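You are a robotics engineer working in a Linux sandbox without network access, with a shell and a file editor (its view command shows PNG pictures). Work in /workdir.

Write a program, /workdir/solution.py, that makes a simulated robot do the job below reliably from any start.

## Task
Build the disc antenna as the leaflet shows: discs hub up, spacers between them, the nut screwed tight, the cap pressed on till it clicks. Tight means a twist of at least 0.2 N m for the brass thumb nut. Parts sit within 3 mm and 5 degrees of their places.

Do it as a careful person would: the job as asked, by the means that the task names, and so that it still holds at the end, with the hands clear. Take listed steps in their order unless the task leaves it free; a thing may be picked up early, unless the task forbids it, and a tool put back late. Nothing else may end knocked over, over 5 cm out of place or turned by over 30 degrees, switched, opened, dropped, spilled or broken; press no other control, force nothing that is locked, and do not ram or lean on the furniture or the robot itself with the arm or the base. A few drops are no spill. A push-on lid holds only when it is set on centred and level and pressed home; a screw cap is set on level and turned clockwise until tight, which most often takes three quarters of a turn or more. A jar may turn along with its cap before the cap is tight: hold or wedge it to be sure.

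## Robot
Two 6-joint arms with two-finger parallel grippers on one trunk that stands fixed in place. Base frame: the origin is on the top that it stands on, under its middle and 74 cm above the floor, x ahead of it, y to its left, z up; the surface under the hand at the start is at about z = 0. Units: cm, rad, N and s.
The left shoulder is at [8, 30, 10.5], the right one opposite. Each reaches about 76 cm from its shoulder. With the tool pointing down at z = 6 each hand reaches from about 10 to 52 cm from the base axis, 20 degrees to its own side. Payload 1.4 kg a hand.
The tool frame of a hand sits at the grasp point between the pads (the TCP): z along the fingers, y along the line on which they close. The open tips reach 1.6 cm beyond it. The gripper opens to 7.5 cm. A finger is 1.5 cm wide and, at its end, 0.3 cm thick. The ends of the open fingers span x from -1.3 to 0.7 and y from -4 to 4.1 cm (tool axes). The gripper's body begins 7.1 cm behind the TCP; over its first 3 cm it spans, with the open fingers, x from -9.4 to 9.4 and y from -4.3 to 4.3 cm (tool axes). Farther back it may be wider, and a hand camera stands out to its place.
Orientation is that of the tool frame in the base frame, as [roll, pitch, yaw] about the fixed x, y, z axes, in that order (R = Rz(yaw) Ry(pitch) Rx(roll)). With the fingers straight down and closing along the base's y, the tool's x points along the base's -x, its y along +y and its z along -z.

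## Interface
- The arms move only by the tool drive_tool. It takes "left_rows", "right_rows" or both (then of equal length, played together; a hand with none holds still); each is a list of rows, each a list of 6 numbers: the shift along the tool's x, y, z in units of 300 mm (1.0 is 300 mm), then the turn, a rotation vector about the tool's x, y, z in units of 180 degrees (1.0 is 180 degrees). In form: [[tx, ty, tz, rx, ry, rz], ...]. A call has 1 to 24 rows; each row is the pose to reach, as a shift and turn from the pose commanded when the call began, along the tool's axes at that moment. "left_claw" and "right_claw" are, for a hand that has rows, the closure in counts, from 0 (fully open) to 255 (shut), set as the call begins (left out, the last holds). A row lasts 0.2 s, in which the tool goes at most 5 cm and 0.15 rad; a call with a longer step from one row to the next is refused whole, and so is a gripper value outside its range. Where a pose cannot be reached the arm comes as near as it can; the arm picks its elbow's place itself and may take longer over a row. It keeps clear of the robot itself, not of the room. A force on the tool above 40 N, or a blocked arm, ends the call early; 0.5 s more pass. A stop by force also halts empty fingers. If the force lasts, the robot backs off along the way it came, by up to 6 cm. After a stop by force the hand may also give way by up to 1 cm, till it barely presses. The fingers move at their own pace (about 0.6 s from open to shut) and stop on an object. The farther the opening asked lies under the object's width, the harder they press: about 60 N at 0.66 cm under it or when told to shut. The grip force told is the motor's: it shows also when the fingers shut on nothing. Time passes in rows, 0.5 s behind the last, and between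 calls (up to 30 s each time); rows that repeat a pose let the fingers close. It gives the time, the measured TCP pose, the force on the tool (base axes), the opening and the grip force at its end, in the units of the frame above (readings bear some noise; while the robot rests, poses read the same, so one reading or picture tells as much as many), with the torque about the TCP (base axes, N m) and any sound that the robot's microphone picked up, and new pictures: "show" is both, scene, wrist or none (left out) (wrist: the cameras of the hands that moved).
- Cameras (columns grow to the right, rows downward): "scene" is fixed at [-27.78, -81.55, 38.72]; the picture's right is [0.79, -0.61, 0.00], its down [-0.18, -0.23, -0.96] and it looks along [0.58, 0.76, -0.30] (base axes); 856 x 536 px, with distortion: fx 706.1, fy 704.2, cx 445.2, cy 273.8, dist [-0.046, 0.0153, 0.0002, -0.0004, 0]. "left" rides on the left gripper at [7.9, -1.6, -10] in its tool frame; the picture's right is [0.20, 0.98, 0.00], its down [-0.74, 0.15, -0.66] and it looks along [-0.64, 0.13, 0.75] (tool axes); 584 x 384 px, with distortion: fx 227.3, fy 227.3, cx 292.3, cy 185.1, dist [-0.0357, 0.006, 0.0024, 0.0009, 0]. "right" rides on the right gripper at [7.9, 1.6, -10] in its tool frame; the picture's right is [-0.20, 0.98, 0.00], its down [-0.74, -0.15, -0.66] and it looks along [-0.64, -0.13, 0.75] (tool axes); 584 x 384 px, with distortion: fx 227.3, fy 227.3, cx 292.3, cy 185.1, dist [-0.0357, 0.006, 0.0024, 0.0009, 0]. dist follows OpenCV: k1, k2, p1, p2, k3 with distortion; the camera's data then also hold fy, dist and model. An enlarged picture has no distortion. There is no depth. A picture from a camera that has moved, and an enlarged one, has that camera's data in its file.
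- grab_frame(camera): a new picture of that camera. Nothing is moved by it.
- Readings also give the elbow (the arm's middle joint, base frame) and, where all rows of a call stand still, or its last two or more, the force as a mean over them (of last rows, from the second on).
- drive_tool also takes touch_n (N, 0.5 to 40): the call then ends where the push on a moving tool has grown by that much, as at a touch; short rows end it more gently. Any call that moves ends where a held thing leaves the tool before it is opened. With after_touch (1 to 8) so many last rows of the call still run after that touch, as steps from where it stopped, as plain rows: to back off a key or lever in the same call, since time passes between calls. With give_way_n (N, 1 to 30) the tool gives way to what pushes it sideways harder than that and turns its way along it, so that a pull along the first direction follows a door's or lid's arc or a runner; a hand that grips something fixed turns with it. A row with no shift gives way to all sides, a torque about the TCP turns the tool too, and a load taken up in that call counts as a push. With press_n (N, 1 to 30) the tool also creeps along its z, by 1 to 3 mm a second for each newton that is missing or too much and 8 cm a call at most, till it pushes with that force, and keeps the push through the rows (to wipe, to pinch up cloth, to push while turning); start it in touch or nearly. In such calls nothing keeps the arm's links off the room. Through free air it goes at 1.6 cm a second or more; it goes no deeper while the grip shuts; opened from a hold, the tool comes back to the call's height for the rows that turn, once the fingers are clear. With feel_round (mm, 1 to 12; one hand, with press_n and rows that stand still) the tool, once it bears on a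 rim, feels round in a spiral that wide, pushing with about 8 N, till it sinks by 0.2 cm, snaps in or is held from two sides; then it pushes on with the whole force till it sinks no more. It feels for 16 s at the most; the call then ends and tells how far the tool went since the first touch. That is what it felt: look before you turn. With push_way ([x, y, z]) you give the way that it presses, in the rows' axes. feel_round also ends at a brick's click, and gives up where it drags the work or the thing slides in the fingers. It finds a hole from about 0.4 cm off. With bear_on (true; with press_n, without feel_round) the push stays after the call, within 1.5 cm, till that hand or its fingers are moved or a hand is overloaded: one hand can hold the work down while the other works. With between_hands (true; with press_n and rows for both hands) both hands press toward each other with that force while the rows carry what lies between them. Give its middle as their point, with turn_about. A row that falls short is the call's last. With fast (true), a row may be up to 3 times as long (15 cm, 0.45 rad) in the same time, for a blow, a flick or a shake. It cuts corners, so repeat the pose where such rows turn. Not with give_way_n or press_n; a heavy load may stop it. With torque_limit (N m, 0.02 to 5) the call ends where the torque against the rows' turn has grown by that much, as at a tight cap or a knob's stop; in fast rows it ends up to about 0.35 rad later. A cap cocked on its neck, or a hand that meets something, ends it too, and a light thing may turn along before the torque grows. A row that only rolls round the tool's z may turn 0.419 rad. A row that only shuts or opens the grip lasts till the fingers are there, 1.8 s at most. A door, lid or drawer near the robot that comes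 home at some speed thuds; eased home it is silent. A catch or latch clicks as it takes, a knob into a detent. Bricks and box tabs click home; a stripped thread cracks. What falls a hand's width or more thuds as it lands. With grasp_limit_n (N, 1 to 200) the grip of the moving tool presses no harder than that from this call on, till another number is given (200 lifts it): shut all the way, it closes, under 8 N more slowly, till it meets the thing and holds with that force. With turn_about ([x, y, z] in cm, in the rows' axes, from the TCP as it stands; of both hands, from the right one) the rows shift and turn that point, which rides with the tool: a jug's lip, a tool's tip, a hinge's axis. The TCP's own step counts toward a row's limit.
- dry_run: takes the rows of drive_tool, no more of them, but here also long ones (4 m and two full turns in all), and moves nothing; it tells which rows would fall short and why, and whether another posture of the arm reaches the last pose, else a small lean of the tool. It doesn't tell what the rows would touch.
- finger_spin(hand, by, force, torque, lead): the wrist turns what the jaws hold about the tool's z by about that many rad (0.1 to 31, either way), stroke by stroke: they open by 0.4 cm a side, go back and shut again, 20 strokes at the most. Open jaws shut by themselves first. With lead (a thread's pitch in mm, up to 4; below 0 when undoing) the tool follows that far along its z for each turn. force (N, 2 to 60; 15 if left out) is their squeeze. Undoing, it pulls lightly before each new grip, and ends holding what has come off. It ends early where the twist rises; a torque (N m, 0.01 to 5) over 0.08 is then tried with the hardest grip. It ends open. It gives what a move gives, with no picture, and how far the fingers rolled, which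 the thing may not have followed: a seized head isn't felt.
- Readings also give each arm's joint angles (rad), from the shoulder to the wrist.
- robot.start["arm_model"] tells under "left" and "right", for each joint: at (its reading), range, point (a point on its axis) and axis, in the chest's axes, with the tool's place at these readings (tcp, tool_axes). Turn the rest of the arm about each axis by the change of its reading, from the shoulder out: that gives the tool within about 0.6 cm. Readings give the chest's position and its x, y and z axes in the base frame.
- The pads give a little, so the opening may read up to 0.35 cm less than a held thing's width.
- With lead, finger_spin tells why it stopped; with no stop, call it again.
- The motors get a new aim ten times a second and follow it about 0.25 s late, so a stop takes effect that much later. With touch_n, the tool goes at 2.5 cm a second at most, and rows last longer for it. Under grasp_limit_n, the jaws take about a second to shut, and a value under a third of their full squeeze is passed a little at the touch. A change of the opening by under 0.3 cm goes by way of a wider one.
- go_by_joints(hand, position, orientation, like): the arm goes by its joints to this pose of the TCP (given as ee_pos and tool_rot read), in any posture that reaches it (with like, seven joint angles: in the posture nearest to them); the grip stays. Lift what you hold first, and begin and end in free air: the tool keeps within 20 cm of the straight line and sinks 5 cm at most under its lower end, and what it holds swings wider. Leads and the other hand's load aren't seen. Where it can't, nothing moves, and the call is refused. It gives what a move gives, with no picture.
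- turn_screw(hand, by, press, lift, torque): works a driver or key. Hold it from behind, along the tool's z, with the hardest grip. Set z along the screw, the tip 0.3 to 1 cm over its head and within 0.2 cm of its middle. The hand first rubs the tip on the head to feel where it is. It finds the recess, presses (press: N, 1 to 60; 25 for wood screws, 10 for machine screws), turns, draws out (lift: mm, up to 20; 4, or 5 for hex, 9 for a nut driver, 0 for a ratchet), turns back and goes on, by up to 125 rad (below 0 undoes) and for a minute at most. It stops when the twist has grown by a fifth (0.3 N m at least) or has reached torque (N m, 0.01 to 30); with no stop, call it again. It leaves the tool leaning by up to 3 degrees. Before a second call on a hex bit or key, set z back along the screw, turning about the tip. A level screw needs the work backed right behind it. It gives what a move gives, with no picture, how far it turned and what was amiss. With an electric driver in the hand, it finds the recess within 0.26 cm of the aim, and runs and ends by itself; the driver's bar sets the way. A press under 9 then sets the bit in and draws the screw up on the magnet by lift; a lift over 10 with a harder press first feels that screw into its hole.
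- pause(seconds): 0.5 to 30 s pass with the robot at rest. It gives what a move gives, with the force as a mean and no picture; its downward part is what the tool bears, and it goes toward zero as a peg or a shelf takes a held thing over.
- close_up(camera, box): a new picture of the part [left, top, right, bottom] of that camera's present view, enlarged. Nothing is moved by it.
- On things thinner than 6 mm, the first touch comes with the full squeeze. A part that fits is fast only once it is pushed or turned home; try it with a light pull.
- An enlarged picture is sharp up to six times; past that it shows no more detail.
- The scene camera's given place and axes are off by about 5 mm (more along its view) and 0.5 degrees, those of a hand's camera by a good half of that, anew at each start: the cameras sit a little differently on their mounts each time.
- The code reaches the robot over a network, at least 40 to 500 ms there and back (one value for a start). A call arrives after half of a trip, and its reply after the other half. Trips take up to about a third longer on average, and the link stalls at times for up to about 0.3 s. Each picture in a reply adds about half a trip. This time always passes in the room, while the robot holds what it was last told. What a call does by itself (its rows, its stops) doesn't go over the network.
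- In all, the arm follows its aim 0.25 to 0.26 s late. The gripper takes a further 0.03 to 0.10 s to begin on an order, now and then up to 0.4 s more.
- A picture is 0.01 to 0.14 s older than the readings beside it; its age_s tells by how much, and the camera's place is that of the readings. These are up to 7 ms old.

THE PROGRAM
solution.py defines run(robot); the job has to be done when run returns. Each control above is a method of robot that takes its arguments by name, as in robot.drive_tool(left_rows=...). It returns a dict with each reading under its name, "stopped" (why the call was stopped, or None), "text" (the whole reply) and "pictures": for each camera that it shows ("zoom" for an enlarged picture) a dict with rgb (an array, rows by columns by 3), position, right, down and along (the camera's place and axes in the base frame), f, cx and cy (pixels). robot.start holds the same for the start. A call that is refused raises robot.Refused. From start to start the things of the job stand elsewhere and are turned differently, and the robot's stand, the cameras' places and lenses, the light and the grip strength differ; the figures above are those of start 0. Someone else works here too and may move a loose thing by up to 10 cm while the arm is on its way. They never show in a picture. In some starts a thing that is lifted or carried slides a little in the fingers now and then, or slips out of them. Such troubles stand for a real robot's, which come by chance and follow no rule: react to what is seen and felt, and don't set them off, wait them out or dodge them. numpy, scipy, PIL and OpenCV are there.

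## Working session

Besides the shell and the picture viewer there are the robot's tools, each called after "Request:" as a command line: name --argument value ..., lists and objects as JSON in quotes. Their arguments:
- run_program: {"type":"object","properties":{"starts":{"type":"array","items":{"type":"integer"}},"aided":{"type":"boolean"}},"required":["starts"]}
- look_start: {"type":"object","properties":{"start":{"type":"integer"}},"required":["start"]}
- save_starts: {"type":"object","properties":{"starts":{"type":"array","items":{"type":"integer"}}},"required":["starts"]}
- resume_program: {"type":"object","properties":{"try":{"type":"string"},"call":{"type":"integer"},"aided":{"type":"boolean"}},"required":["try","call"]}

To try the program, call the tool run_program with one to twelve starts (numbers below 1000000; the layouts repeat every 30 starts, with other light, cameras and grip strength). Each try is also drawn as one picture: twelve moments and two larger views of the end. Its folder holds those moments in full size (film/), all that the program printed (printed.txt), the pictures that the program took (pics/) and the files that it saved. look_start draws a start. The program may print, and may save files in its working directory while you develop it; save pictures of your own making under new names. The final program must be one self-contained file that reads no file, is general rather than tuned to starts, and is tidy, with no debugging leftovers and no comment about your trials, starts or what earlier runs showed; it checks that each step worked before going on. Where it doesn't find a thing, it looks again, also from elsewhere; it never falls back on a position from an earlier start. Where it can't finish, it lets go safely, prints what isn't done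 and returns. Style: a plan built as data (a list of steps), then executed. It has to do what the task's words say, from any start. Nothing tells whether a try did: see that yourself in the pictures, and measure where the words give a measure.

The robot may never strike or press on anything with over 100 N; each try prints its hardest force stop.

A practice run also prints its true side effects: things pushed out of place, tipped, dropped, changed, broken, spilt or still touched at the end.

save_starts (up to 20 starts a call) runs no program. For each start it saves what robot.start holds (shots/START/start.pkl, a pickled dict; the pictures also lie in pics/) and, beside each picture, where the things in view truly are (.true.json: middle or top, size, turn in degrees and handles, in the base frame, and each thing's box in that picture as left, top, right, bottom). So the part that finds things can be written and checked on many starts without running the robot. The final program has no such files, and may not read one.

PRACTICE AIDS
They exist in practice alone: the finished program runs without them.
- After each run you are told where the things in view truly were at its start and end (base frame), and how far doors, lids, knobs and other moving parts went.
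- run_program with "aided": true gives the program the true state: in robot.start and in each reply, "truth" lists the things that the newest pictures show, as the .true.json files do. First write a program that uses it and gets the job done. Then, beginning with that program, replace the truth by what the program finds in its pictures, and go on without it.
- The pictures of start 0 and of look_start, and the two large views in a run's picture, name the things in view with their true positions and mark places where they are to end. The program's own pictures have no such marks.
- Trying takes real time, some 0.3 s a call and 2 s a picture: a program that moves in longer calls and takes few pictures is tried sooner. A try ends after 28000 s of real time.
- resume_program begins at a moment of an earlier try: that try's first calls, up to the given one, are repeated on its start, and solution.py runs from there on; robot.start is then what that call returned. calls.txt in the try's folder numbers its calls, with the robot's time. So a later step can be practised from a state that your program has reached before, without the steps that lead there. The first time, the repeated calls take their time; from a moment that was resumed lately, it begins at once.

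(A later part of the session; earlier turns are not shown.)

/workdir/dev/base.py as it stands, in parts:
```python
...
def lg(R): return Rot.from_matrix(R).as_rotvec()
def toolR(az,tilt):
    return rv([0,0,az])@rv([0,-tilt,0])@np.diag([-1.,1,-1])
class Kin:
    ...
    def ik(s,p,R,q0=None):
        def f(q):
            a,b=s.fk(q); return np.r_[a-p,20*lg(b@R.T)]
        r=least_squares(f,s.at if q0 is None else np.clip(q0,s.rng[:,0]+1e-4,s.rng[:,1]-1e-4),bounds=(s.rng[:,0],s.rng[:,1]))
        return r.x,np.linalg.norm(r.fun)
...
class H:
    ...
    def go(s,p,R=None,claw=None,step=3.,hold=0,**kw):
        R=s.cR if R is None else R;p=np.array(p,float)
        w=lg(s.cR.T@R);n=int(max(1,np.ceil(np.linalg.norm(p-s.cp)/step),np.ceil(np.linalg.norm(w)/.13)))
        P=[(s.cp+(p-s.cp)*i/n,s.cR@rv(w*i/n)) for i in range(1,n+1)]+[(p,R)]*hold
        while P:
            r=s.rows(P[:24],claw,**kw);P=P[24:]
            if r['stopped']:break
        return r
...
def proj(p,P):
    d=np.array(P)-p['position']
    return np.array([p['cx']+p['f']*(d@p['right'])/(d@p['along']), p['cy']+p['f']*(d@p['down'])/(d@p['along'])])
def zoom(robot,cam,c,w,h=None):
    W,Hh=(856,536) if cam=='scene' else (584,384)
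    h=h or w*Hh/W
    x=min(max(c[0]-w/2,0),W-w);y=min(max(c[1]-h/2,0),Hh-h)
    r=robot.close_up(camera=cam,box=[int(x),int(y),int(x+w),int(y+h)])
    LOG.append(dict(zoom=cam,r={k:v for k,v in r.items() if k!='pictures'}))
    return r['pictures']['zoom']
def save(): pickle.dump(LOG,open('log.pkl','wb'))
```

```bash
cd /workdir; head -90 runs/007_start9/printed.txt; ls runs/007_start9/pics; cat > dev/mont.py <<'EOF'
import sys,cv2,numpy as np
out=sys.argv[1];cols=int(sys.argv[2]);w=int(sys.argv[3]);fs=sys.argv[4:]
ims=[]
for f in fs:
    im=cv2.imread(f);s=w/im.shape[1];im=cv2.resize(im,(w,int(im.shape[0]*s)),interpolation=cv2.INTER_AREA if s<1 else cv2.INTER_CUBIC)
    cv2.putText(im,f.split('/')[-1][:-4],(3,14),0,.45,(0,255,255),1);ims.append(im)
h=max(i.shape[0] for i in ims);rows=-(-len(ims)//cols)
M=np.zeros((h*rows,w*cols,3),np.uint8)
for i,im in enumerate(ims):M[(i//cols)*h:(i//cols)*h+im.shape[0],(i%cols)*w:(i%cols+1)*w]=im
cv2.imwrite(out,M)
EOF
python3 dev/mont.py /tmp/a.png 3 600 $(ls runs/007_start9/pics/*.png | grep -v 000_)
```

```text
right hand would fall short: row 1 (row 1: joint 4 at its end (1 is at the shoulder); short by 7.6 cm and 0.0 rad; no clear posture reaches the last pose from here; it does with the tool turned by [0.0, -0.262, 0.0] rad about the base axes)
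t: 1.4
left_ee_pos: [39.89, 29.65, 13.3]
left_tool_rot: [-3.133, 0.007, -3.133]
left_force: [-0.5, -0.7, -0.1]
left_mean force: [0.27, -0.31, 0.47]
left_wrist_torque: [-0.02, 0.0, -0.01]
left_width: 7.48
left_grasp_force: 0.0
left_joint angles: [0.003, 0.433, 0.0, 1.264, 1.438, 1.562, 0.012]
left_elbow: [19.07, 29.98, 34.39]
right_ee_pos: [39.99, -29.64, 13.05]
right_tool_rot: [3.132, 0.007, 3.133]
right_force: [-1.4, -0.3, -0.1]
right_mean force: [-0.59, -0.08, -0.32]
right_wrist_torque: [-0.01, 0.01, 0.01]
right_width: 7.5
right_grasp_force: 0.1
right_joint angles: [0.003, 0.435, 0.0, 1.269, 1.429, 1.56, 0.014]
right_elbow: [18.86, -29.97, 34.64]
right joints allow a turn about the tool's z of: [2.094, -2.094]
chest position: [-0.01, 0.01, 10.49]
chest axes: [[1.0, 0.0, 0.0], [0.0, 1.0, 0.0], [0.0, 0.0, 1.0]]
[ 0.01   0.02   0.     0.057 -0.     0.   ]
[-0.1    0.38  -0.1    0.21   0.399 -1.181]
[-0.17   0.22  -0.15   0.322  0.285 -0.608] 0.0 36.9
[-0.17   0.    -0.04   0.231  0.088 -1.788] 1.61
[-0.12  -0.04  -0.02   0.284  0.21   1.559] 4.6
[ 0.1    0.2    0.14   0.261 -0.175 -1.409] 7.49
0 0.1 [ 30.19 -29.85  14.13] [ 0.09   0.15   0.13   0.319 -0.231 -0.606] [-5.5  0.6 -3.1]
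0 0.1 [ 30.2  -29.87  14.11] [-0.     0.13   0.11   0.319 -0.231 -0.606] [-1.7  0.8  1.8]
0 0.1 [ 30.22 -29.89  14.03] [-0.08   0.11   0.03   0.263 -0.001 -0.607] [-5.4 -1.2 -2.2]
0 0.1 [ 30.38 -29.87  14.02] [-0.02   0.13   0.02   0.263 -0.001 -0.492] [-6.1  0.7 -2.5]
0 0.1 [ 30.52 -29.84  14.02] [ 0.02   0.16   0.02   0.263 -0.001 -0.492] [-6.2 -0.7 -3.1]
0 0.1 [ 30.55 -29.83  14.02] [-0.05   0.17   0.02   0.32  -0.001 -0.435] [-6.8 -0.7 -2.7]
0 0.1 [ 30.63 -29.8   14.02] [-0.07   0.2    0.02   0.32  -0.001 -0.435] [-6.1  0.  -2.5]
0 0.1 [ 30.78 -29.79  14.01] [-0.02   0.21   0.01   0.32  -0.001 -0.435] [-6.3 -1.1 -2.9]
0 -0.1 [ 30.75 -29.81  14.  ] [ 0.05   0.19   0.     0.32  -0.001 -0.435] [ 4.6 -0.6  2.6]
0 -0.1 [ 30.7  -29.85  13.99] [ 0.1    0.15  -0.01   0.321  0.113 -0.493] [ 5.5 -0.6  1.5]
0 -0.1 [ 30.63 -29.77  14.04] [ 0.13   0.23   0.04   0.32  -0.001 -0.32 ] [ 5.  -1.1  2.4]
0 -0.1 [ 30.53 -29.8   14.02] [ 0.13   0.2    0.02   0.264  0.114 -0.378] [7.  0.1 1.8]
0 -0.1 [ 30.4  -29.82  14.02] [ 0.1    0.18   0.02   0.264  0.114 -0.378] [5.5 0.2 1.5]
0 -0.1 [ 30.25 -29.82  13.97] [ 0.05   0.18  -0.03   0.264  0.228 -0.378] [4.7 0.2 2.4]
0 -0.1 [ 30.22 -29.83  14.01] [ 0.12   0.17   0.01   0.264  0.114 -0.378] [6.2 0.1 2.6]
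0 -0.1 [ 30.02 -29.83  14.01] [ 0.02   0.17   0.01   0.264  0.228 -0.378] [ 5.9 -0.1  2.1]
0 -0.1 [ 29.97 -29.84  14.06] [ 0.07   0.16   0.06   0.264  0.114 -0.378] [5.5 0.1 1.8]
0 -0.1 [ 29.8  -29.84  14.01] [ 0.     0.16   0.01   0.264  0.228 -0.378] [ 5.8 -0.1  2.2]
0 -0.1 [ 29.77 -29.85  14.06] [ 0.07   0.15   0.06   0.264  0.114 -0.378] [5.7 0.5 1.9]
0 -0.1 [ 29.62 -29.85  14.01] [ 0.02   0.15   0.01   0.264  0.114 -0.378] [5.3 0.3 2. ]
0 0.1 [ 29.69 -29.8   14.06] [-0.01   0.2    0.06   0.321  0.114 -0.321] [-4.4 -0.3 -2.4]
0 0.1 [ 29.73 -29.79  14.06] [-0.07   0.21   0.06   0.32  -0.001 -0.32 ] [-5.8  0.2 -3.1]
0 0.1 [ 29.83 -29.81  14.05] [-0.07   0.19   0.05   0.32  -0.001 -0.32 ] [-6.1  0.3 -2.5]
0 0.1 [ 29.85 -29.8   14.05] [-0.15   0.2    0.05   0.32  -0.001 -0.32 ] [-5.8 -0.8 -3. ]
1 0.1 [ 29.88 -29.78  14.05] [-0.12   0.12   0.05   0.32  -0.001 -0.32 ] [-5.6  0.8 -3.2]
1 0.1 [ 29.92 -29.67  14.07] [-0.08   0.13   0.07   0.32  -0.    -0.091] [-5.7 -1.1 -3.1]
1 0.1 [ 29.97 -29.56  14.07] [-0.03   0.14   0.07   0.32   0.     0.091] [-5.6 -1.5 -3.6]
1 0.1 [ 29.98 -29.51  14.05] [-0.02   0.09   0.05   0.32   0.001  0.32 ] [-5.3 -0.5 -3.5]
1 0.1 [ 30.01 -29.44  14.02] [0.01  0.06  0.02  0.32  0.116 0.435] [-2.4 -1.1 -0.9]
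1 0.1 [ 29.99 -29.35  14.01] [-0.01   0.05   0.01   0.32   0.116  0.492] [ 2.4 -1.   2.7]
1 0.1 [ 29.96 -29.26  13.99] [-0.04   0.04  -0.01   0.32   0.23   0.434] [-2.7 -0.7 -2.1]
1 0.1 [ 29.95 -29.12  13.99] [-0.05   0.08  -0.01   0.319  0.231  0.492] [-5.5 -0.6 -3.6]
1 -0.1 [ 29.95 -29.14  13.99] [-0.05   0.16  -0.01   0.32   0.23   0.434] [-2.7  0.  -0.4]
1 -0.1 [ 29.98 -29.23  13.99] [-0.02   0.17  -0.01   0.32   0.115  0.206] [-1.2  0.5 -1.2]
1 -0.1 [ 29.98 -29.3   13.99] [-0.02   0.2   -0.01   0.32   0.115  0.091] [-1.8  0.4 -1.2]
1 -0.1 [ 30.02 -29.42  14.07] [ 0.02   0.18   0.07   0.32  -0.001 -0.206] [-3.9  1.3 -2.5]
1 -0.1 [ 30.03 -29.44  14.06] [ 0.03   0.26   0.06   0.32  -0.001 -0.206] [-4.8  1.4 -2.4]
1 -0.1 [ 30.04 -29.58  14.05] [ 0.04   0.22   0.05   0.32  -0.001 -0.492] [-4.3  0.4 -1.7]
1 -0.1 [ 30.01 -29.67  14.06] [ 0.01   0.23   0.06   0.32  -0.001 -0.492] [1.5 0.7 1.6]
1 -0.1 [ 30.04 -29.78  14.04] [ 0.04   0.22   0.04   0.32  -0.001 -0.492] [-3.6  0.5 -2.9]
1 -0.1 [ 30.06 -29.87  14.06] [ 0.06   0.23   0.06   0.206 -0.001 -0.492] [1.  1.3 1.5]
1 -0.1 [ 30.04 -29.97  14.07] [ 0.04   0.23   0.07   0.206 -0.001 -0.492] [1.6 1.  2. ]
1 -0.1 [ 30.04 -30.07  14.06] [ 0.04   0.23   0.06   0.206 -0.001 -0.492] [2.5 1.  1.2]
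1 -0.1 [ 30.02 -30.2   14.03] [ 0.02   0.2    0.03   0.206 -0.001 -0.492] [1.5 0.3 1.8]
1 0.1 [ 29.99 -30.15  13.99] [-0.01   0.15  -0.01   0.206  0.114 -0.378] [1.9 0.8 2.4]
1 0.1 [ 29.98 -30.1   14.  ] [-0.02   0.1    0.     0.206  0.114 -0.321] [2.8 0.7 2.3]
1 0.1 [ 29.97 -30.    14.  ] [-0.03   0.1    0.     0.206  0.114 -0.091] [ 2.  -0.7  1.4]
1 0.1 [ 29.97 -30.    14.  ] [-0.03   0.     0.     0.206  0.114 -0.091] [ 2.7 -0.5  1.1]
2 0.1 [ 29.99 -29.93  14.02] [-0.01   0.07  -0.08   0.206  0.115  0.091] [-1.4 -1.1 -3.2]
2 0.1 [ 30.15 -29.92  14.19] [ 0.15   0.08  -0.01   0.206 -0.229  0.034] [-4.6 -0.9 -3.3]
2 0.1 [ 30.14 -29.91  14.28] [ 0.14   0.09  -0.02   0.206 -0.229  0.092] [-3.3 -0.4 -3. ]
2 0.1 [ 30.09 -29.91  14.31] [ 0.09   0.09  -0.09   0.206 -0.114  0.091] [-3.6 -0.7 -3.4]
2 0.1 [ 30.05 -29.93  14.43] [ 0.05   0.07  -0.07   0.206 -0.114  0.091] [-4.  -0.6 -3.5]
2 0.1 [ 30.02 -29.92  14.54] [ 0.02   0.08  -0.06   0.206 -0.114  0.091] [-2.  -1.2 -2.8]
2 0.1 [ 30.01 -29.92  14.55] [ 0.01   0.08  -0.15   0.206  0.     0.091] [-0.7 -1.4 -2.4]
2 0.1 [ 30.08 -29.92  14.79] [ 0.08   0.08  -0.01   0.206 -0.229  0.092] [-4.1 -0.7 -3.2]
2 -0.1 [ 30.08 -29.91  14.79] [ 0.08   0.09   0.09   0.206 -0.229  0.092] [ 0.3 -1.4  0.4]
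2 -0.1 [ 29.96 -29.81  14.65] [-0.04   0.19   0.05   0.206  0.115  0.263] [ 3.6 -1.2  1.7]
2 -0.1 [ 29.89 -29.83  14.58] [-0.11   0.17   0.08   0.205  0.23   0.263] [ 3.  -0.2  2.4]
2 -0.1 [ 29.83 -29.84  14.42] [-0.17   0.16   0.02   0.205  0.401  0.205] [ 3.1 -0.6  1.7]
2 -0.1 [ 29.86 -29.84  14.4 ] [-0.14   0.16   0.1    0.148  0.287  0.205] [ 1.9 -0.3  1.9]
000_left.json
000_left.png
000_right.json
000_right.png
000_scene.json
000_scene.png
004_zoom.json
004_zoom.png
007_zoom.json
007_zoom.png
008_right.json
008_right.png
009_zoom.json
009_zoom.png
011_zoom.json
011_zoom.png
012_zoom.json
012_zoom.png
013_zoom.json
013_zoom.png
017_zoom.json
017_zoom.png
```

View /tmp/a.png

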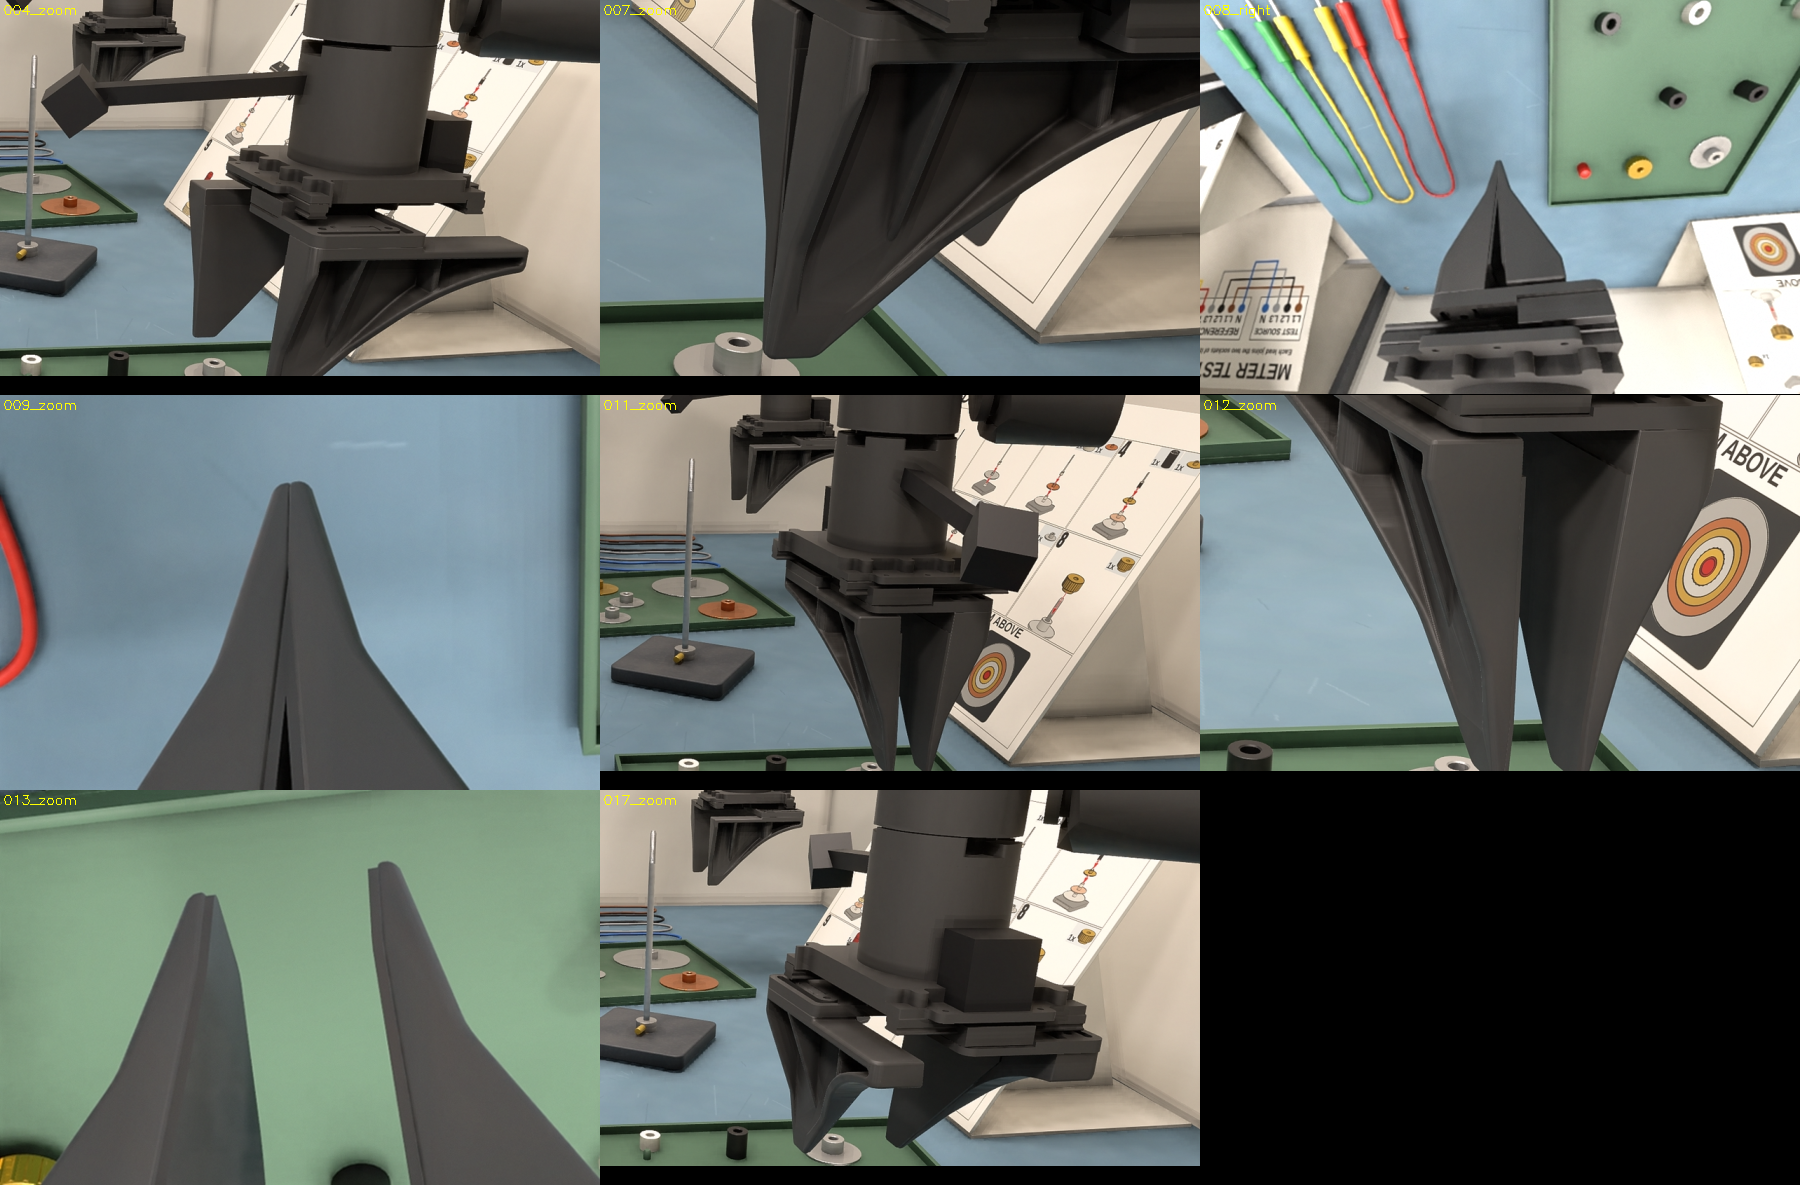

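```bash
cd /workdir; cat > /tmp/t.py <<'EOF'
import sys,json;sys.path.insert(0,'dev')
from base import *
st=pickle.load(open('/workdir/shots/0/start.pkl','rb'))
K={h:Kin(st['arm_model'][h]) for h in ['left','right']}
for s in range(30):
    f=json.load(open(f'shots/{s}/pics/000_scene.true.json'))['things'][0]['centre']
    o=[]
    for h,b in [('left',30),('right',-30)]:
        az=np.arctan2(f[1]-b,f[0]-6);r=np.hypot(f[1]-b,f[0]-6)
        u=np.array([np.cos(az),np.sin(az),0])
        for t in range(10,70,2):
            T=np.radians(t);R=toolR(az,T)
            p=np.array([f[0],f[1],22.3])-R@np.array([0.2,0,1.3])
            if K[h].ik(p,R)[1]<.02:break
        o.append(f'{h} r={r:.0f} az={np.degrees(az):.0f} tilt>={t}')
    print(s,f[:2],o)
EOF
python3 /tmp/t.py
cat > dev/e2.py <<'EOF'
def cam(h):
    return h.robot.grab_frame(camera=h.n)['pictures'][h.n]
def run(robot):
    L,R=H(robot,'left'),H(robot,'right')
    T=robot.start['truth']
    T={t['name']+str(i):np.array(t['centre']) for i,t in enumerate(T)}
    print(T)
    foot=T['antenna foot0']
    for h,sg in [(L,1),(R,-1)]:
        h.go([22,30*sg,15],toolR(0,0),claw=255)
        cam(h)
        h.go([24,30*sg,17],toolR(-sg*.8,0.1))
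        cam(h)
        for k,P in T.items():
            if P[1]*sg<0 or 'foot' in k or 'tray' in k or 'lead' in k: continue
            if k not in ('large silver disc1','copper disc3','gold disc5','small silver disc7','short white spacer4','long black spacer10','brass thumb nut12','red tip cap13'):continue
            az=np.arctan2(P[1]-30*sg,P[0]-6)
            h.go(P+[0,0,7],toolR(az,np.radians(35)),claw=100)
            c=cam(h)
            zoom(robot,h.n,proj(c,P),220 if 'disc' in k else 130)
        az=np.arctan2(foot[1]-30*sg,foot[0]-6);u=np.array([np.cos(az),np.sin(az),0])
        tip=np.array([foot[0],foot[1],20.7])
        h.go(tip-u*14+[0,0,-4],toolR(az,np.radians(20)))
        c=cam(h);zoom(robot,h.n,proj(c,tip*[1,1,0.1]),180)
        h.go(tip-u*6+[0,0,4],toolR(az,np.radians(35)))
        c=cam(h)
        h.go(tip+[0,0,3.5],toolR(az,np.radians(35)))
        c=cam(h);zoom(robot,h.n,proj(c,tip-[0,0,1]),97)
        h.go(tip-u*14+[0,0,3.5])
        h.go([24,30*sg,17],toolR(0,0.2))
    save()
EOF
cat dev/base.py dev/e2.py > solution.py
```

```text
0 [18.3, -5.5] ['left r=38 az=-71 tilt>=20', 'right r=27 az=63 tilt>=16']
1 [26.7, 1.8] ['left r=35 az=-54 tilt>=18', 'right r=38 az=57 tilt>=20']
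2 [21.3, -12.8] ['left r=45 az=-70 tilt>=28', 'right r=23 az=48 tilt>=16']
3 [39.2, -9.9] ['left r=52 az=-50 tilt>=38', 'right r=39 az=31 tilt>=20']
4 [39.3, -4.5] ['left r=48 az=-46 tilt>=32', 'right r=42 az=37 tilt>=24']
5 [20.3, -7.5] ['left r=40 az=-69 tilt>=22', 'right r=27 az=58 tilt>=16']
6 [36.7, -1.5] ['left r=44 az=-46 tilt>=26', 'right r=42 az=43 tilt>=24']
7 [18.1, 13.3] ['left r=21 az=-54 tilt>=16', 'right r=45 az=74 tilt>=28']
8 [17.3, 12.4] ['left r=21 az=-57 tilt>=16', 'right r=44 az=75 tilt>=26']
9 [28.7, 5.8] ['left r=33 az=-47 tilt>=16', 'right r=42 az=58 tilt>=24']
10 [19.7, 2.4] ['left r=31 az=-64 tilt>=16', 'right r=35 az=67 tilt>=18']
11 [21.3, -11.1] ['left r=44 az=-70 tilt>=26', 'right r=24 az=51 tilt>=16']
12 [21.3, 3.5] ['left r=31 az=-60 tilt>=16', 'right r=37 az=65 tilt>=20']
13 [24.2, -5.0] ['left r=39 az=-63 tilt>=22', 'right r=31 az=54 tilt>=16']
14 [38.0, 5.5] ['left r=40 az=-37 tilt>=22', 'right r=48 az=48 tilt>=32']
15 [41.7, 5.2] ['left r=43 az=-35 tilt>=26', 'right r=50 az=45 tilt>=36']
16 [42.0, 7.1] ['left r=43 az=-32 tilt>=24', 'right r=52 az=46 tilt>=38']
17 [25.0, 1.8] ['left r=34 az=-56 tilt>=18', 'right r=37 az=59 tilt>=20']
18 [13.8, 7.2] ['left r=24 az=-71 tilt>=16', 'right r=38 az=78 tilt>=20']
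19 [25.6, -8.4] ['left r=43 az=-63 tilt>=24', 'right r=29 az=48 tilt>=16']
20 [27.4, -8.9] ['left r=44 az=-61 tilt>=26', 'right r=30 az=45 tilt>=16']
21 [31.1, -0.2] ['left r=39 az=-50 tilt>=22', 'right r=39 az=50 tilt>=20']
22 [16.9, -1.6] ['left r=33 az=-71 tilt>=18', 'right r=30 az=69 tilt>=16']
23 [19.3, -5.6] ['left r=38 az=-70 tilt>=20', 'right r=28 az=61 tilt>=16']
24 [17.2, 5.4] ['left r=27 az=-66 tilt>=16', 'right r=37 az=72 tilt>=20']
25 [35.0, 3.2] ['left r=39 az=-43 tilt>=22', 'right r=44 az=49 tilt>=26']
26 [22.4, -10.3] ['left r=44 az=-68 tilt>=26', 'right r=26 az=50 tilt>=16']
27 [25.2, -11.0] ['left r=45 az=-65 tilt>=28', 'right r=27 az=45 tilt>=16']
28 [20.0, -11.0] ['left r=43 az=-71 tilt>=26', 'right r=24 az=54 tilt>=16']
29 [29.2, -13.3] ['left r=49 az=-62 tilt>=34', 'right r=29 az=36 tilt>=16']
```

Request:
run_program --starts '[9]' --aided true

```text
start 9: the program ran to its end; ended at 48 s after 52 calls; force stops 0; side effects: none; picture: runs/008_start9/film.png
truly, at the start (base frame, cm): antenna foot middle [28.7, 5.8, 10.4], turned 148.0 degrees; large silver disc middle [35.0, 35.4, 1.0], turned -83.0 degrees; short white spacer middle [24.7, -17.1, 1.0], turned -180.0 degrees; copper disc middle [37.4, 25.0, 1.0], turned -83.0 degrees; short white spacer middle [24.1, -25.8, 1.0], turned -91.0 degrees; gold disc middle [23.3, 35.2, 1.0], turned -83.0 degrees; long black spacer middle [24.0, -32.8, 1.4], turned -91.0 degrees; small silver disc middle [23.8, 23.0, 1.0], turned -83.0 degrees; long black spacer middle [30.8, -18.9, 1.4], turned -91.0 degrees; small silver disc middle [26.2, 29.0, 1.0], turned -173.0 degrees; long black spacer middle [30.7, -25.9, 1.4], turned -91.0 degrees; small silver disc middle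 [38.0, -19.1, 1.0], turned 148.0 degrees; brass thumb nut middle [38.7, -27.2, 1.1], turned -91.0 degrees; red tip cap middle [38.6, -33.4, 1.2], turned -91.0 degrees; spacer tray middle [31.9, -25.9, 0.6], turned -91.0 degrees; disc tray middle [30.2, 30.0, 0.6], turned -83.0 degrees
truly, at the end (base frame, cm): antenna foot middle [28.7, 5.8, 10.4], turned 148.0 degrees; large silver disc middle [35.0, 35.4, 1.0], turned -83.0 degrees; short white spacer middle [24.7, -17.1, 1.0], turned -180.0 degrees; copper disc middle [37.4, 25.0, 1.0], turned -83.0 degrees; short white spacer middle [24.1, -25.8, 1.0], turned -91.0 degrees; gold disc middle [23.3, 35.2, 1.0], turned -83.0 degrees; long black spacer middle [24.0, -32.8, 1.4], turned -91.0 degrees; small silver disc middle [23.8, 23.0, 1.0], turned -83.0 degrees; long black spacer middle [30.8, -18.9, 1.4], turned -91.0 degrees; small silver disc middle [26.2, 29.0, 1.0], turned -173.0 degrees; long black spacer middle [30.7, -25.9, 1.4], turned -91.0 degrees; small silver disc middle [38.0, -19.1, 1.0], turned 148.0 degrees; brass thumb nut middle [38.7, -27.2, 1.1], turned -91.0 degrees; red tip cap middle [38.6, -33.4, 1.2], turned -91.0 degrees; blue test plug middle [20.9, 45.5, 0.6], turned 90.0 degrees; blue test plug middle [20.9, 49.5, 0.6], turned 90.0 degrees
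{'antenna foot0': array([28.7,  5.8, 10.4]), 'large silver disc1': array([35. , 35.4,  1. ]), 'short white spacer2': array([ 24.7, -17.1,   1. ]), 'copper disc3': array([37.4, 25. ,  1. ]), 'short white spacer4': array([ 24.1, -25.8,   1. ]), 'gold disc5': array([23.3, 35.2,  1. ]), 'long black spacer6': array([ 24. , -32.8,   1.4]), 'small silver disc7': array([23.8, 23. ,  1. ]), 'long black spacer8': array([ 30.8, -18.9,   1.4]), 'small silver disc9': array([26.2, 29. ,  1. ]), 'long black spacer10': array([ 30.7, -25.9,   1.4]), 'small silver disc11': array([ 38. , -19.1,   1. ]), 'brass thumb nut12': array([ 38.7, -27.2,   1.1]), 'red tip cap13': array([ 38.6, -33.4,   1.2]), 'spacer tray14': array([ 31.9, -25.9,   0.6]), 'disc tray15': array([30.2, 30. ,  0.6])}
```

```bash
cd /workdir; d=runs/008_start9/pics; python3 dev/mont.py /tmp/a.png 3 500 $(ls $d/*.png | grep -v 000_ | head -15);  python3 dev/mont.py /tmp/b.png 3 500 $(ls $d/*.png | grep -v 000_ | tail -n +16); ls $d | head -20; cat $d/005_left.json
```

```text
000_left.json
000_left.png
000_right.json
000_right.png
000_scene.json
000_scene.png
002_left.json
002_left.png
004_left.json
004_left.png
007_left.json
007_left.png
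008_zoom.json
008_zoom.png
010_left.json
010_left.png
011_zoom.json
011_zoom.png
013_left.json
013_left.pngcat: runs/008_start9/pics/005_left.json: No such file or directory
```

View /tmp/a.png

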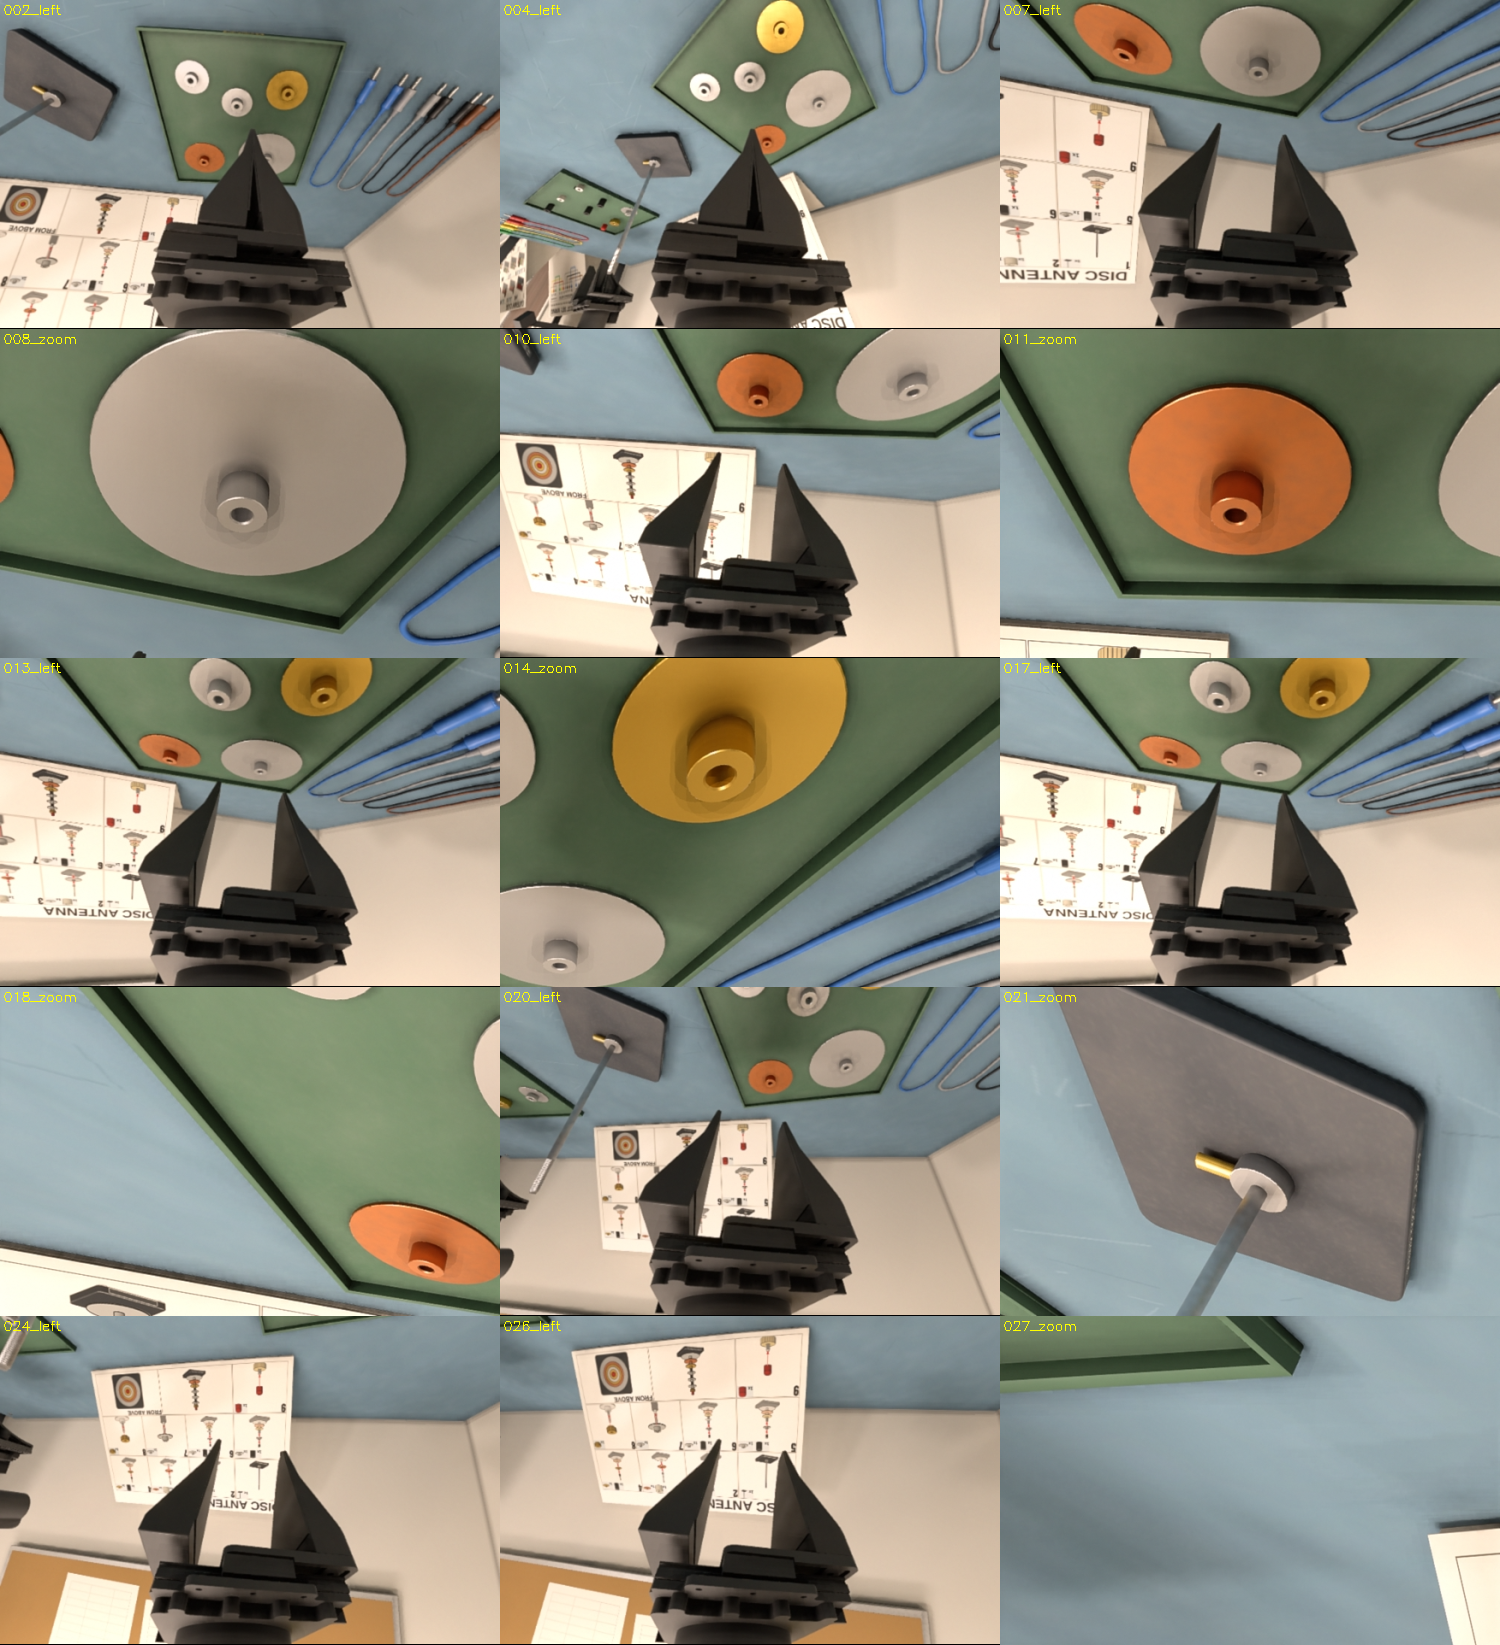

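View /tmp/b.png

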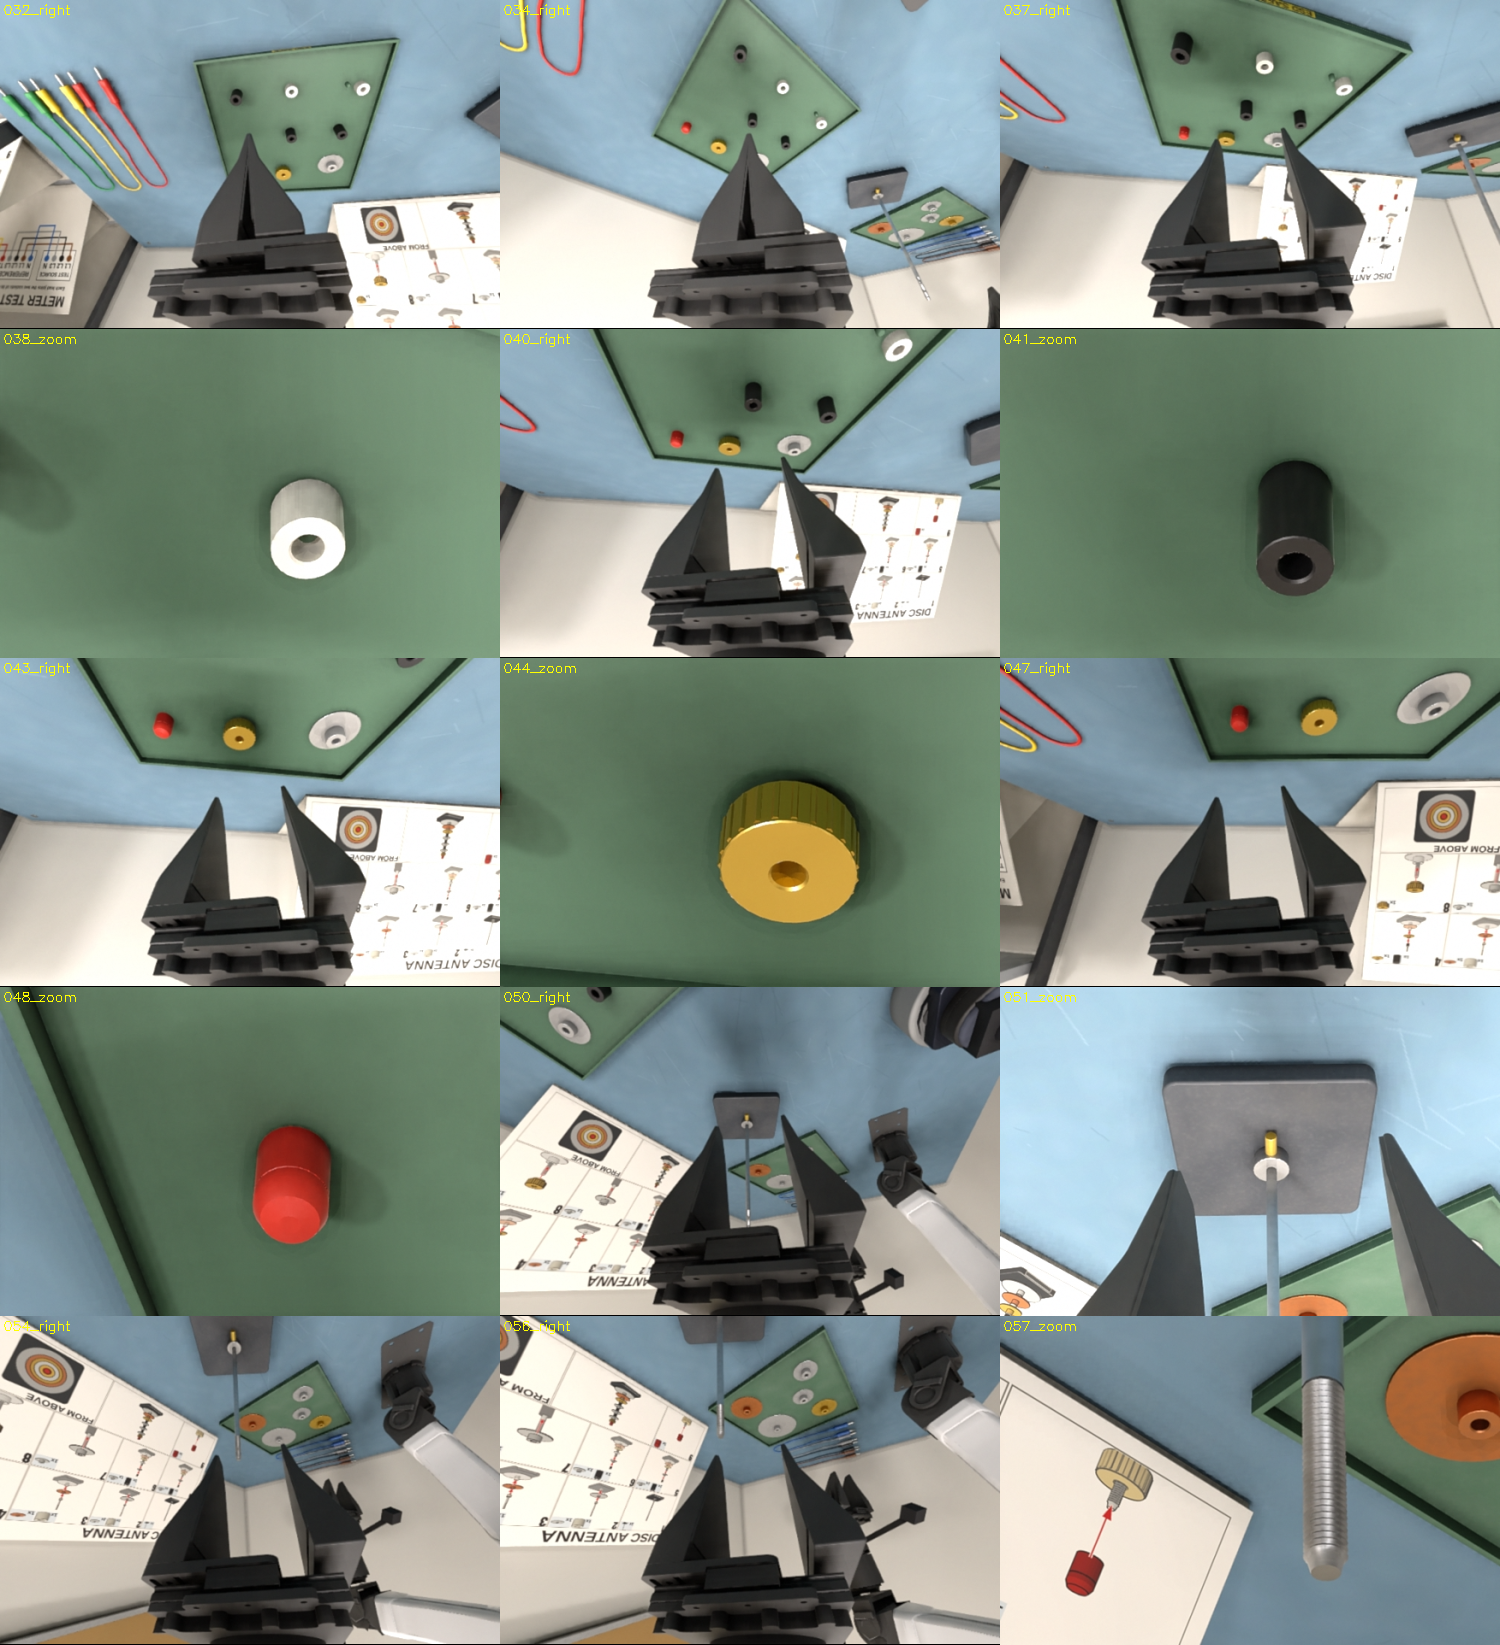

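```bash
cd /workdir; cat > /tmp/t.py <<'EOF'
import sys,json;sys.path.insert(0,'dev')
from base import *
L=pickle.load(open('runs/008_start9/log.pkl','rb'))
for e in L:
    if 'cp' in e:
        h=e['hand'];r=e['r'];R=Rot.from_euler('xyz',r[h+'_tool_rot']).as_matrix()
        extra=[l for l in r['text'].split('\n') if not l.startswith(('t:','left_','right_','chest')) and 'allow a turn' not in l]
        print(h,e['n'],e['cp'],np.array(r[h+'_ee_pos'])-e['cp'],np.degrees(lg(R@e['cR'].T)),r[h+'_joint angles'],extra)
print(r.keys())
EOF
python3 /tmp/t.py
```

```text
left 6 [22. 30. 15.] [ 0.19 -0.13 -0.08] [-0.376 -0.403  0.491] [-0.002, -0.253, 0.0, 1.948, 1.44, 1.564, 0.007] []
left 7 [24. 30. 17.] [ 0.07  0.01 -0.08] [ 0.428 -0.104  1.55 ] [0.099, -0.276, 0.0, 1.873, 1.464, 1.517, -0.67] []
left 9 [35.  35.4  8. ] [-0.65 -0.22 -0.04] [-0.024  1.731 -1.682] [-0.183, -0.281, 0.0, 2.309, 0.532, 1.559, -0.026] []
left 4 [37.4 25.   8. ] [-0.29 -0.03 -0.17] [-0.245  0.437 -0.083] [0.155, -0.187, 0.0, 2.251, 0.473, 1.564, 0.0] []
left 6 [23.3 35.2  8. ] [ 4.06 -2.88  0.17] [ 0.227 -0.662 -7.705] [-0.086, -0.658, 0.0, 2.515, 0.663, 1.614, 0.059] ["left hand out of reach, approached as far as the arm can: row 5 (row 5: the arm would meet the robot's body; short by 1.9 cm and 0.052 rad)"]
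left 6 [23.8 23.   8. ] [3.41 9.17 0.12] [-0.005 -0.299 30.173] [-0.082, -0.66, 0.0, 2.513, 0.672, 1.613, 0.058] ["left hand out of reach, approached as far as the arm can: row 1 (row 1: the arm would meet the robot's body; short by 1.7 cm and 0.087 rad)"]
left 5 [19.122 16.011 16.7  ] [ 7.958  7.579 -0.04 ] [-0.86  -1.577 30.957] [0.298, -0.365, 0.0, 1.958, 1.168, 1.581, 0.019] []
left 4 [24.595 10.176 24.7  ] [ 9.415 11.334 -0.05 ] [ 0.265  0.576 30.474] [0.295, -0.211, 0.0, 1.587, 1.166, 1.576, 0.01] []
left 3 [28.7  5.8 24.2] [10.85 13.93 -0.1 ] [ 0.306  0.551 30.392] [0.298, -0.009, 0.0, 1.433, 1.117, 1.578, 0.01] []
left 5 [19.122 16.011 24.2  ] [7.658 7.549 0.22 ] [-0.371 -0.734 29.662] [0.3, -0.492, 0.0, 1.775, 1.236, 1.573, 0.0] []
left 7 [24. 30. 17.] [-0.12  8.28  0.04] [-0.369 -0.516 29.212] [-0.443, -0.29, 0.0, 1.876, 1.349, 1.578, 0.068] []
right 7 [ 22. -30.  15.] [0.3  0.09 0.17] [ 0.491 -0.517 -0.376] [-0.003, -0.25, 0.0, 1.936, 1.447, 1.562, 0.003] []
right 7 [ 24. -30.  17.] [ 0.13 -0.01 -0.05] [-0.509 -0.022 -1.893] [0.101, -0.271, 0.0, 1.868, 1.466, 1.518, -0.665] []
right 6 [ 24.1 -25.8   8. ] [-0.45 -0.94  2.24] [-3.83   7.489  9.317] [0.159, -0.651, 0.0, 2.375, 0.96, 1.487, -0.22] ["right hand out of reach, approached as far as the arm can: row 5 (row 5: the arm would meet the robot's body; short by 0.8 cm and 0.07 rad)"]
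right 3 [ 30.7 -25.9   8.4] [-0.44 -0.06  1.34] [-3.264  7.328  8.857] [0.157, -0.372, 0.0, 2.26, 0.782, 1.518, -0.157] []
right 3 [ 38.7 -27.2   8.1] [-0.51  1.04  0.39] [-3.424  7.012  9.125] [0.124, -0.059, 0.0, 2.072, 0.649, 1.548, -0.127] []
right 3 [ 38.6 -33.4   8.2] [0.74 1.11 0.85] [-3.239  6.615  8.807] [-0.052, -0.042, 0.0, 2.039, 0.644, 1.573, -0.12] []
right 12 [21.203 -6.023 16.7  ] [-1.493 -0.917  1.36 ] [-3.222  5.108  8.295] [1.002, -0.056, 0.0, 1.644, 1.306, 1.484, -0.129] []
right 4 [25.487  0.733 24.7  ] [-1.887 -0.003  0.45 ] [-3.907  5.679  8.186] [1.009, 0.134, 0.0, 1.197, 1.318, 1.457, -0.094] []
right 3 [28.7  5.8 24.2] [-2.65  0.61  0.06] [-3.197  5.543  8.415] [1.031, 0.375, 0.0, 0.929, 1.33, 1.461, -0.075] []
right 5 [21.203 -6.023 24.2  ] [-0.643 -0.337  1.43 ] [-3.426  6.098  7.208] [0.955, -0.147, 0.0, 1.456, 1.34, 1.431, -0.122] []
right 9 [ 24. -30.  17.] [ 1.71 -0.02  2.47] [-2.711  5.67   7.759] [0.045, -0.173, 0.0, 1.691, 1.522, 1.6, -0.096] []
dict_keys(['stopped', 'text', 't', 'left_ee_pos', 'left_tool_rot', 'left_force', 'left_wrist_torque', 'left_width', 'left_grasp_force', 'left_joint angles', 'left_elbow', 'right_ee_pos', 'right_tool_rot', 'right_force', 'right_wrist_torque', 'right_width', 'right_grasp_force', 'right_joint angles', 'right_elbow', "right joints allow a turn about the tool's z of", 'chest position', 'chest axes', 'truth'])
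```

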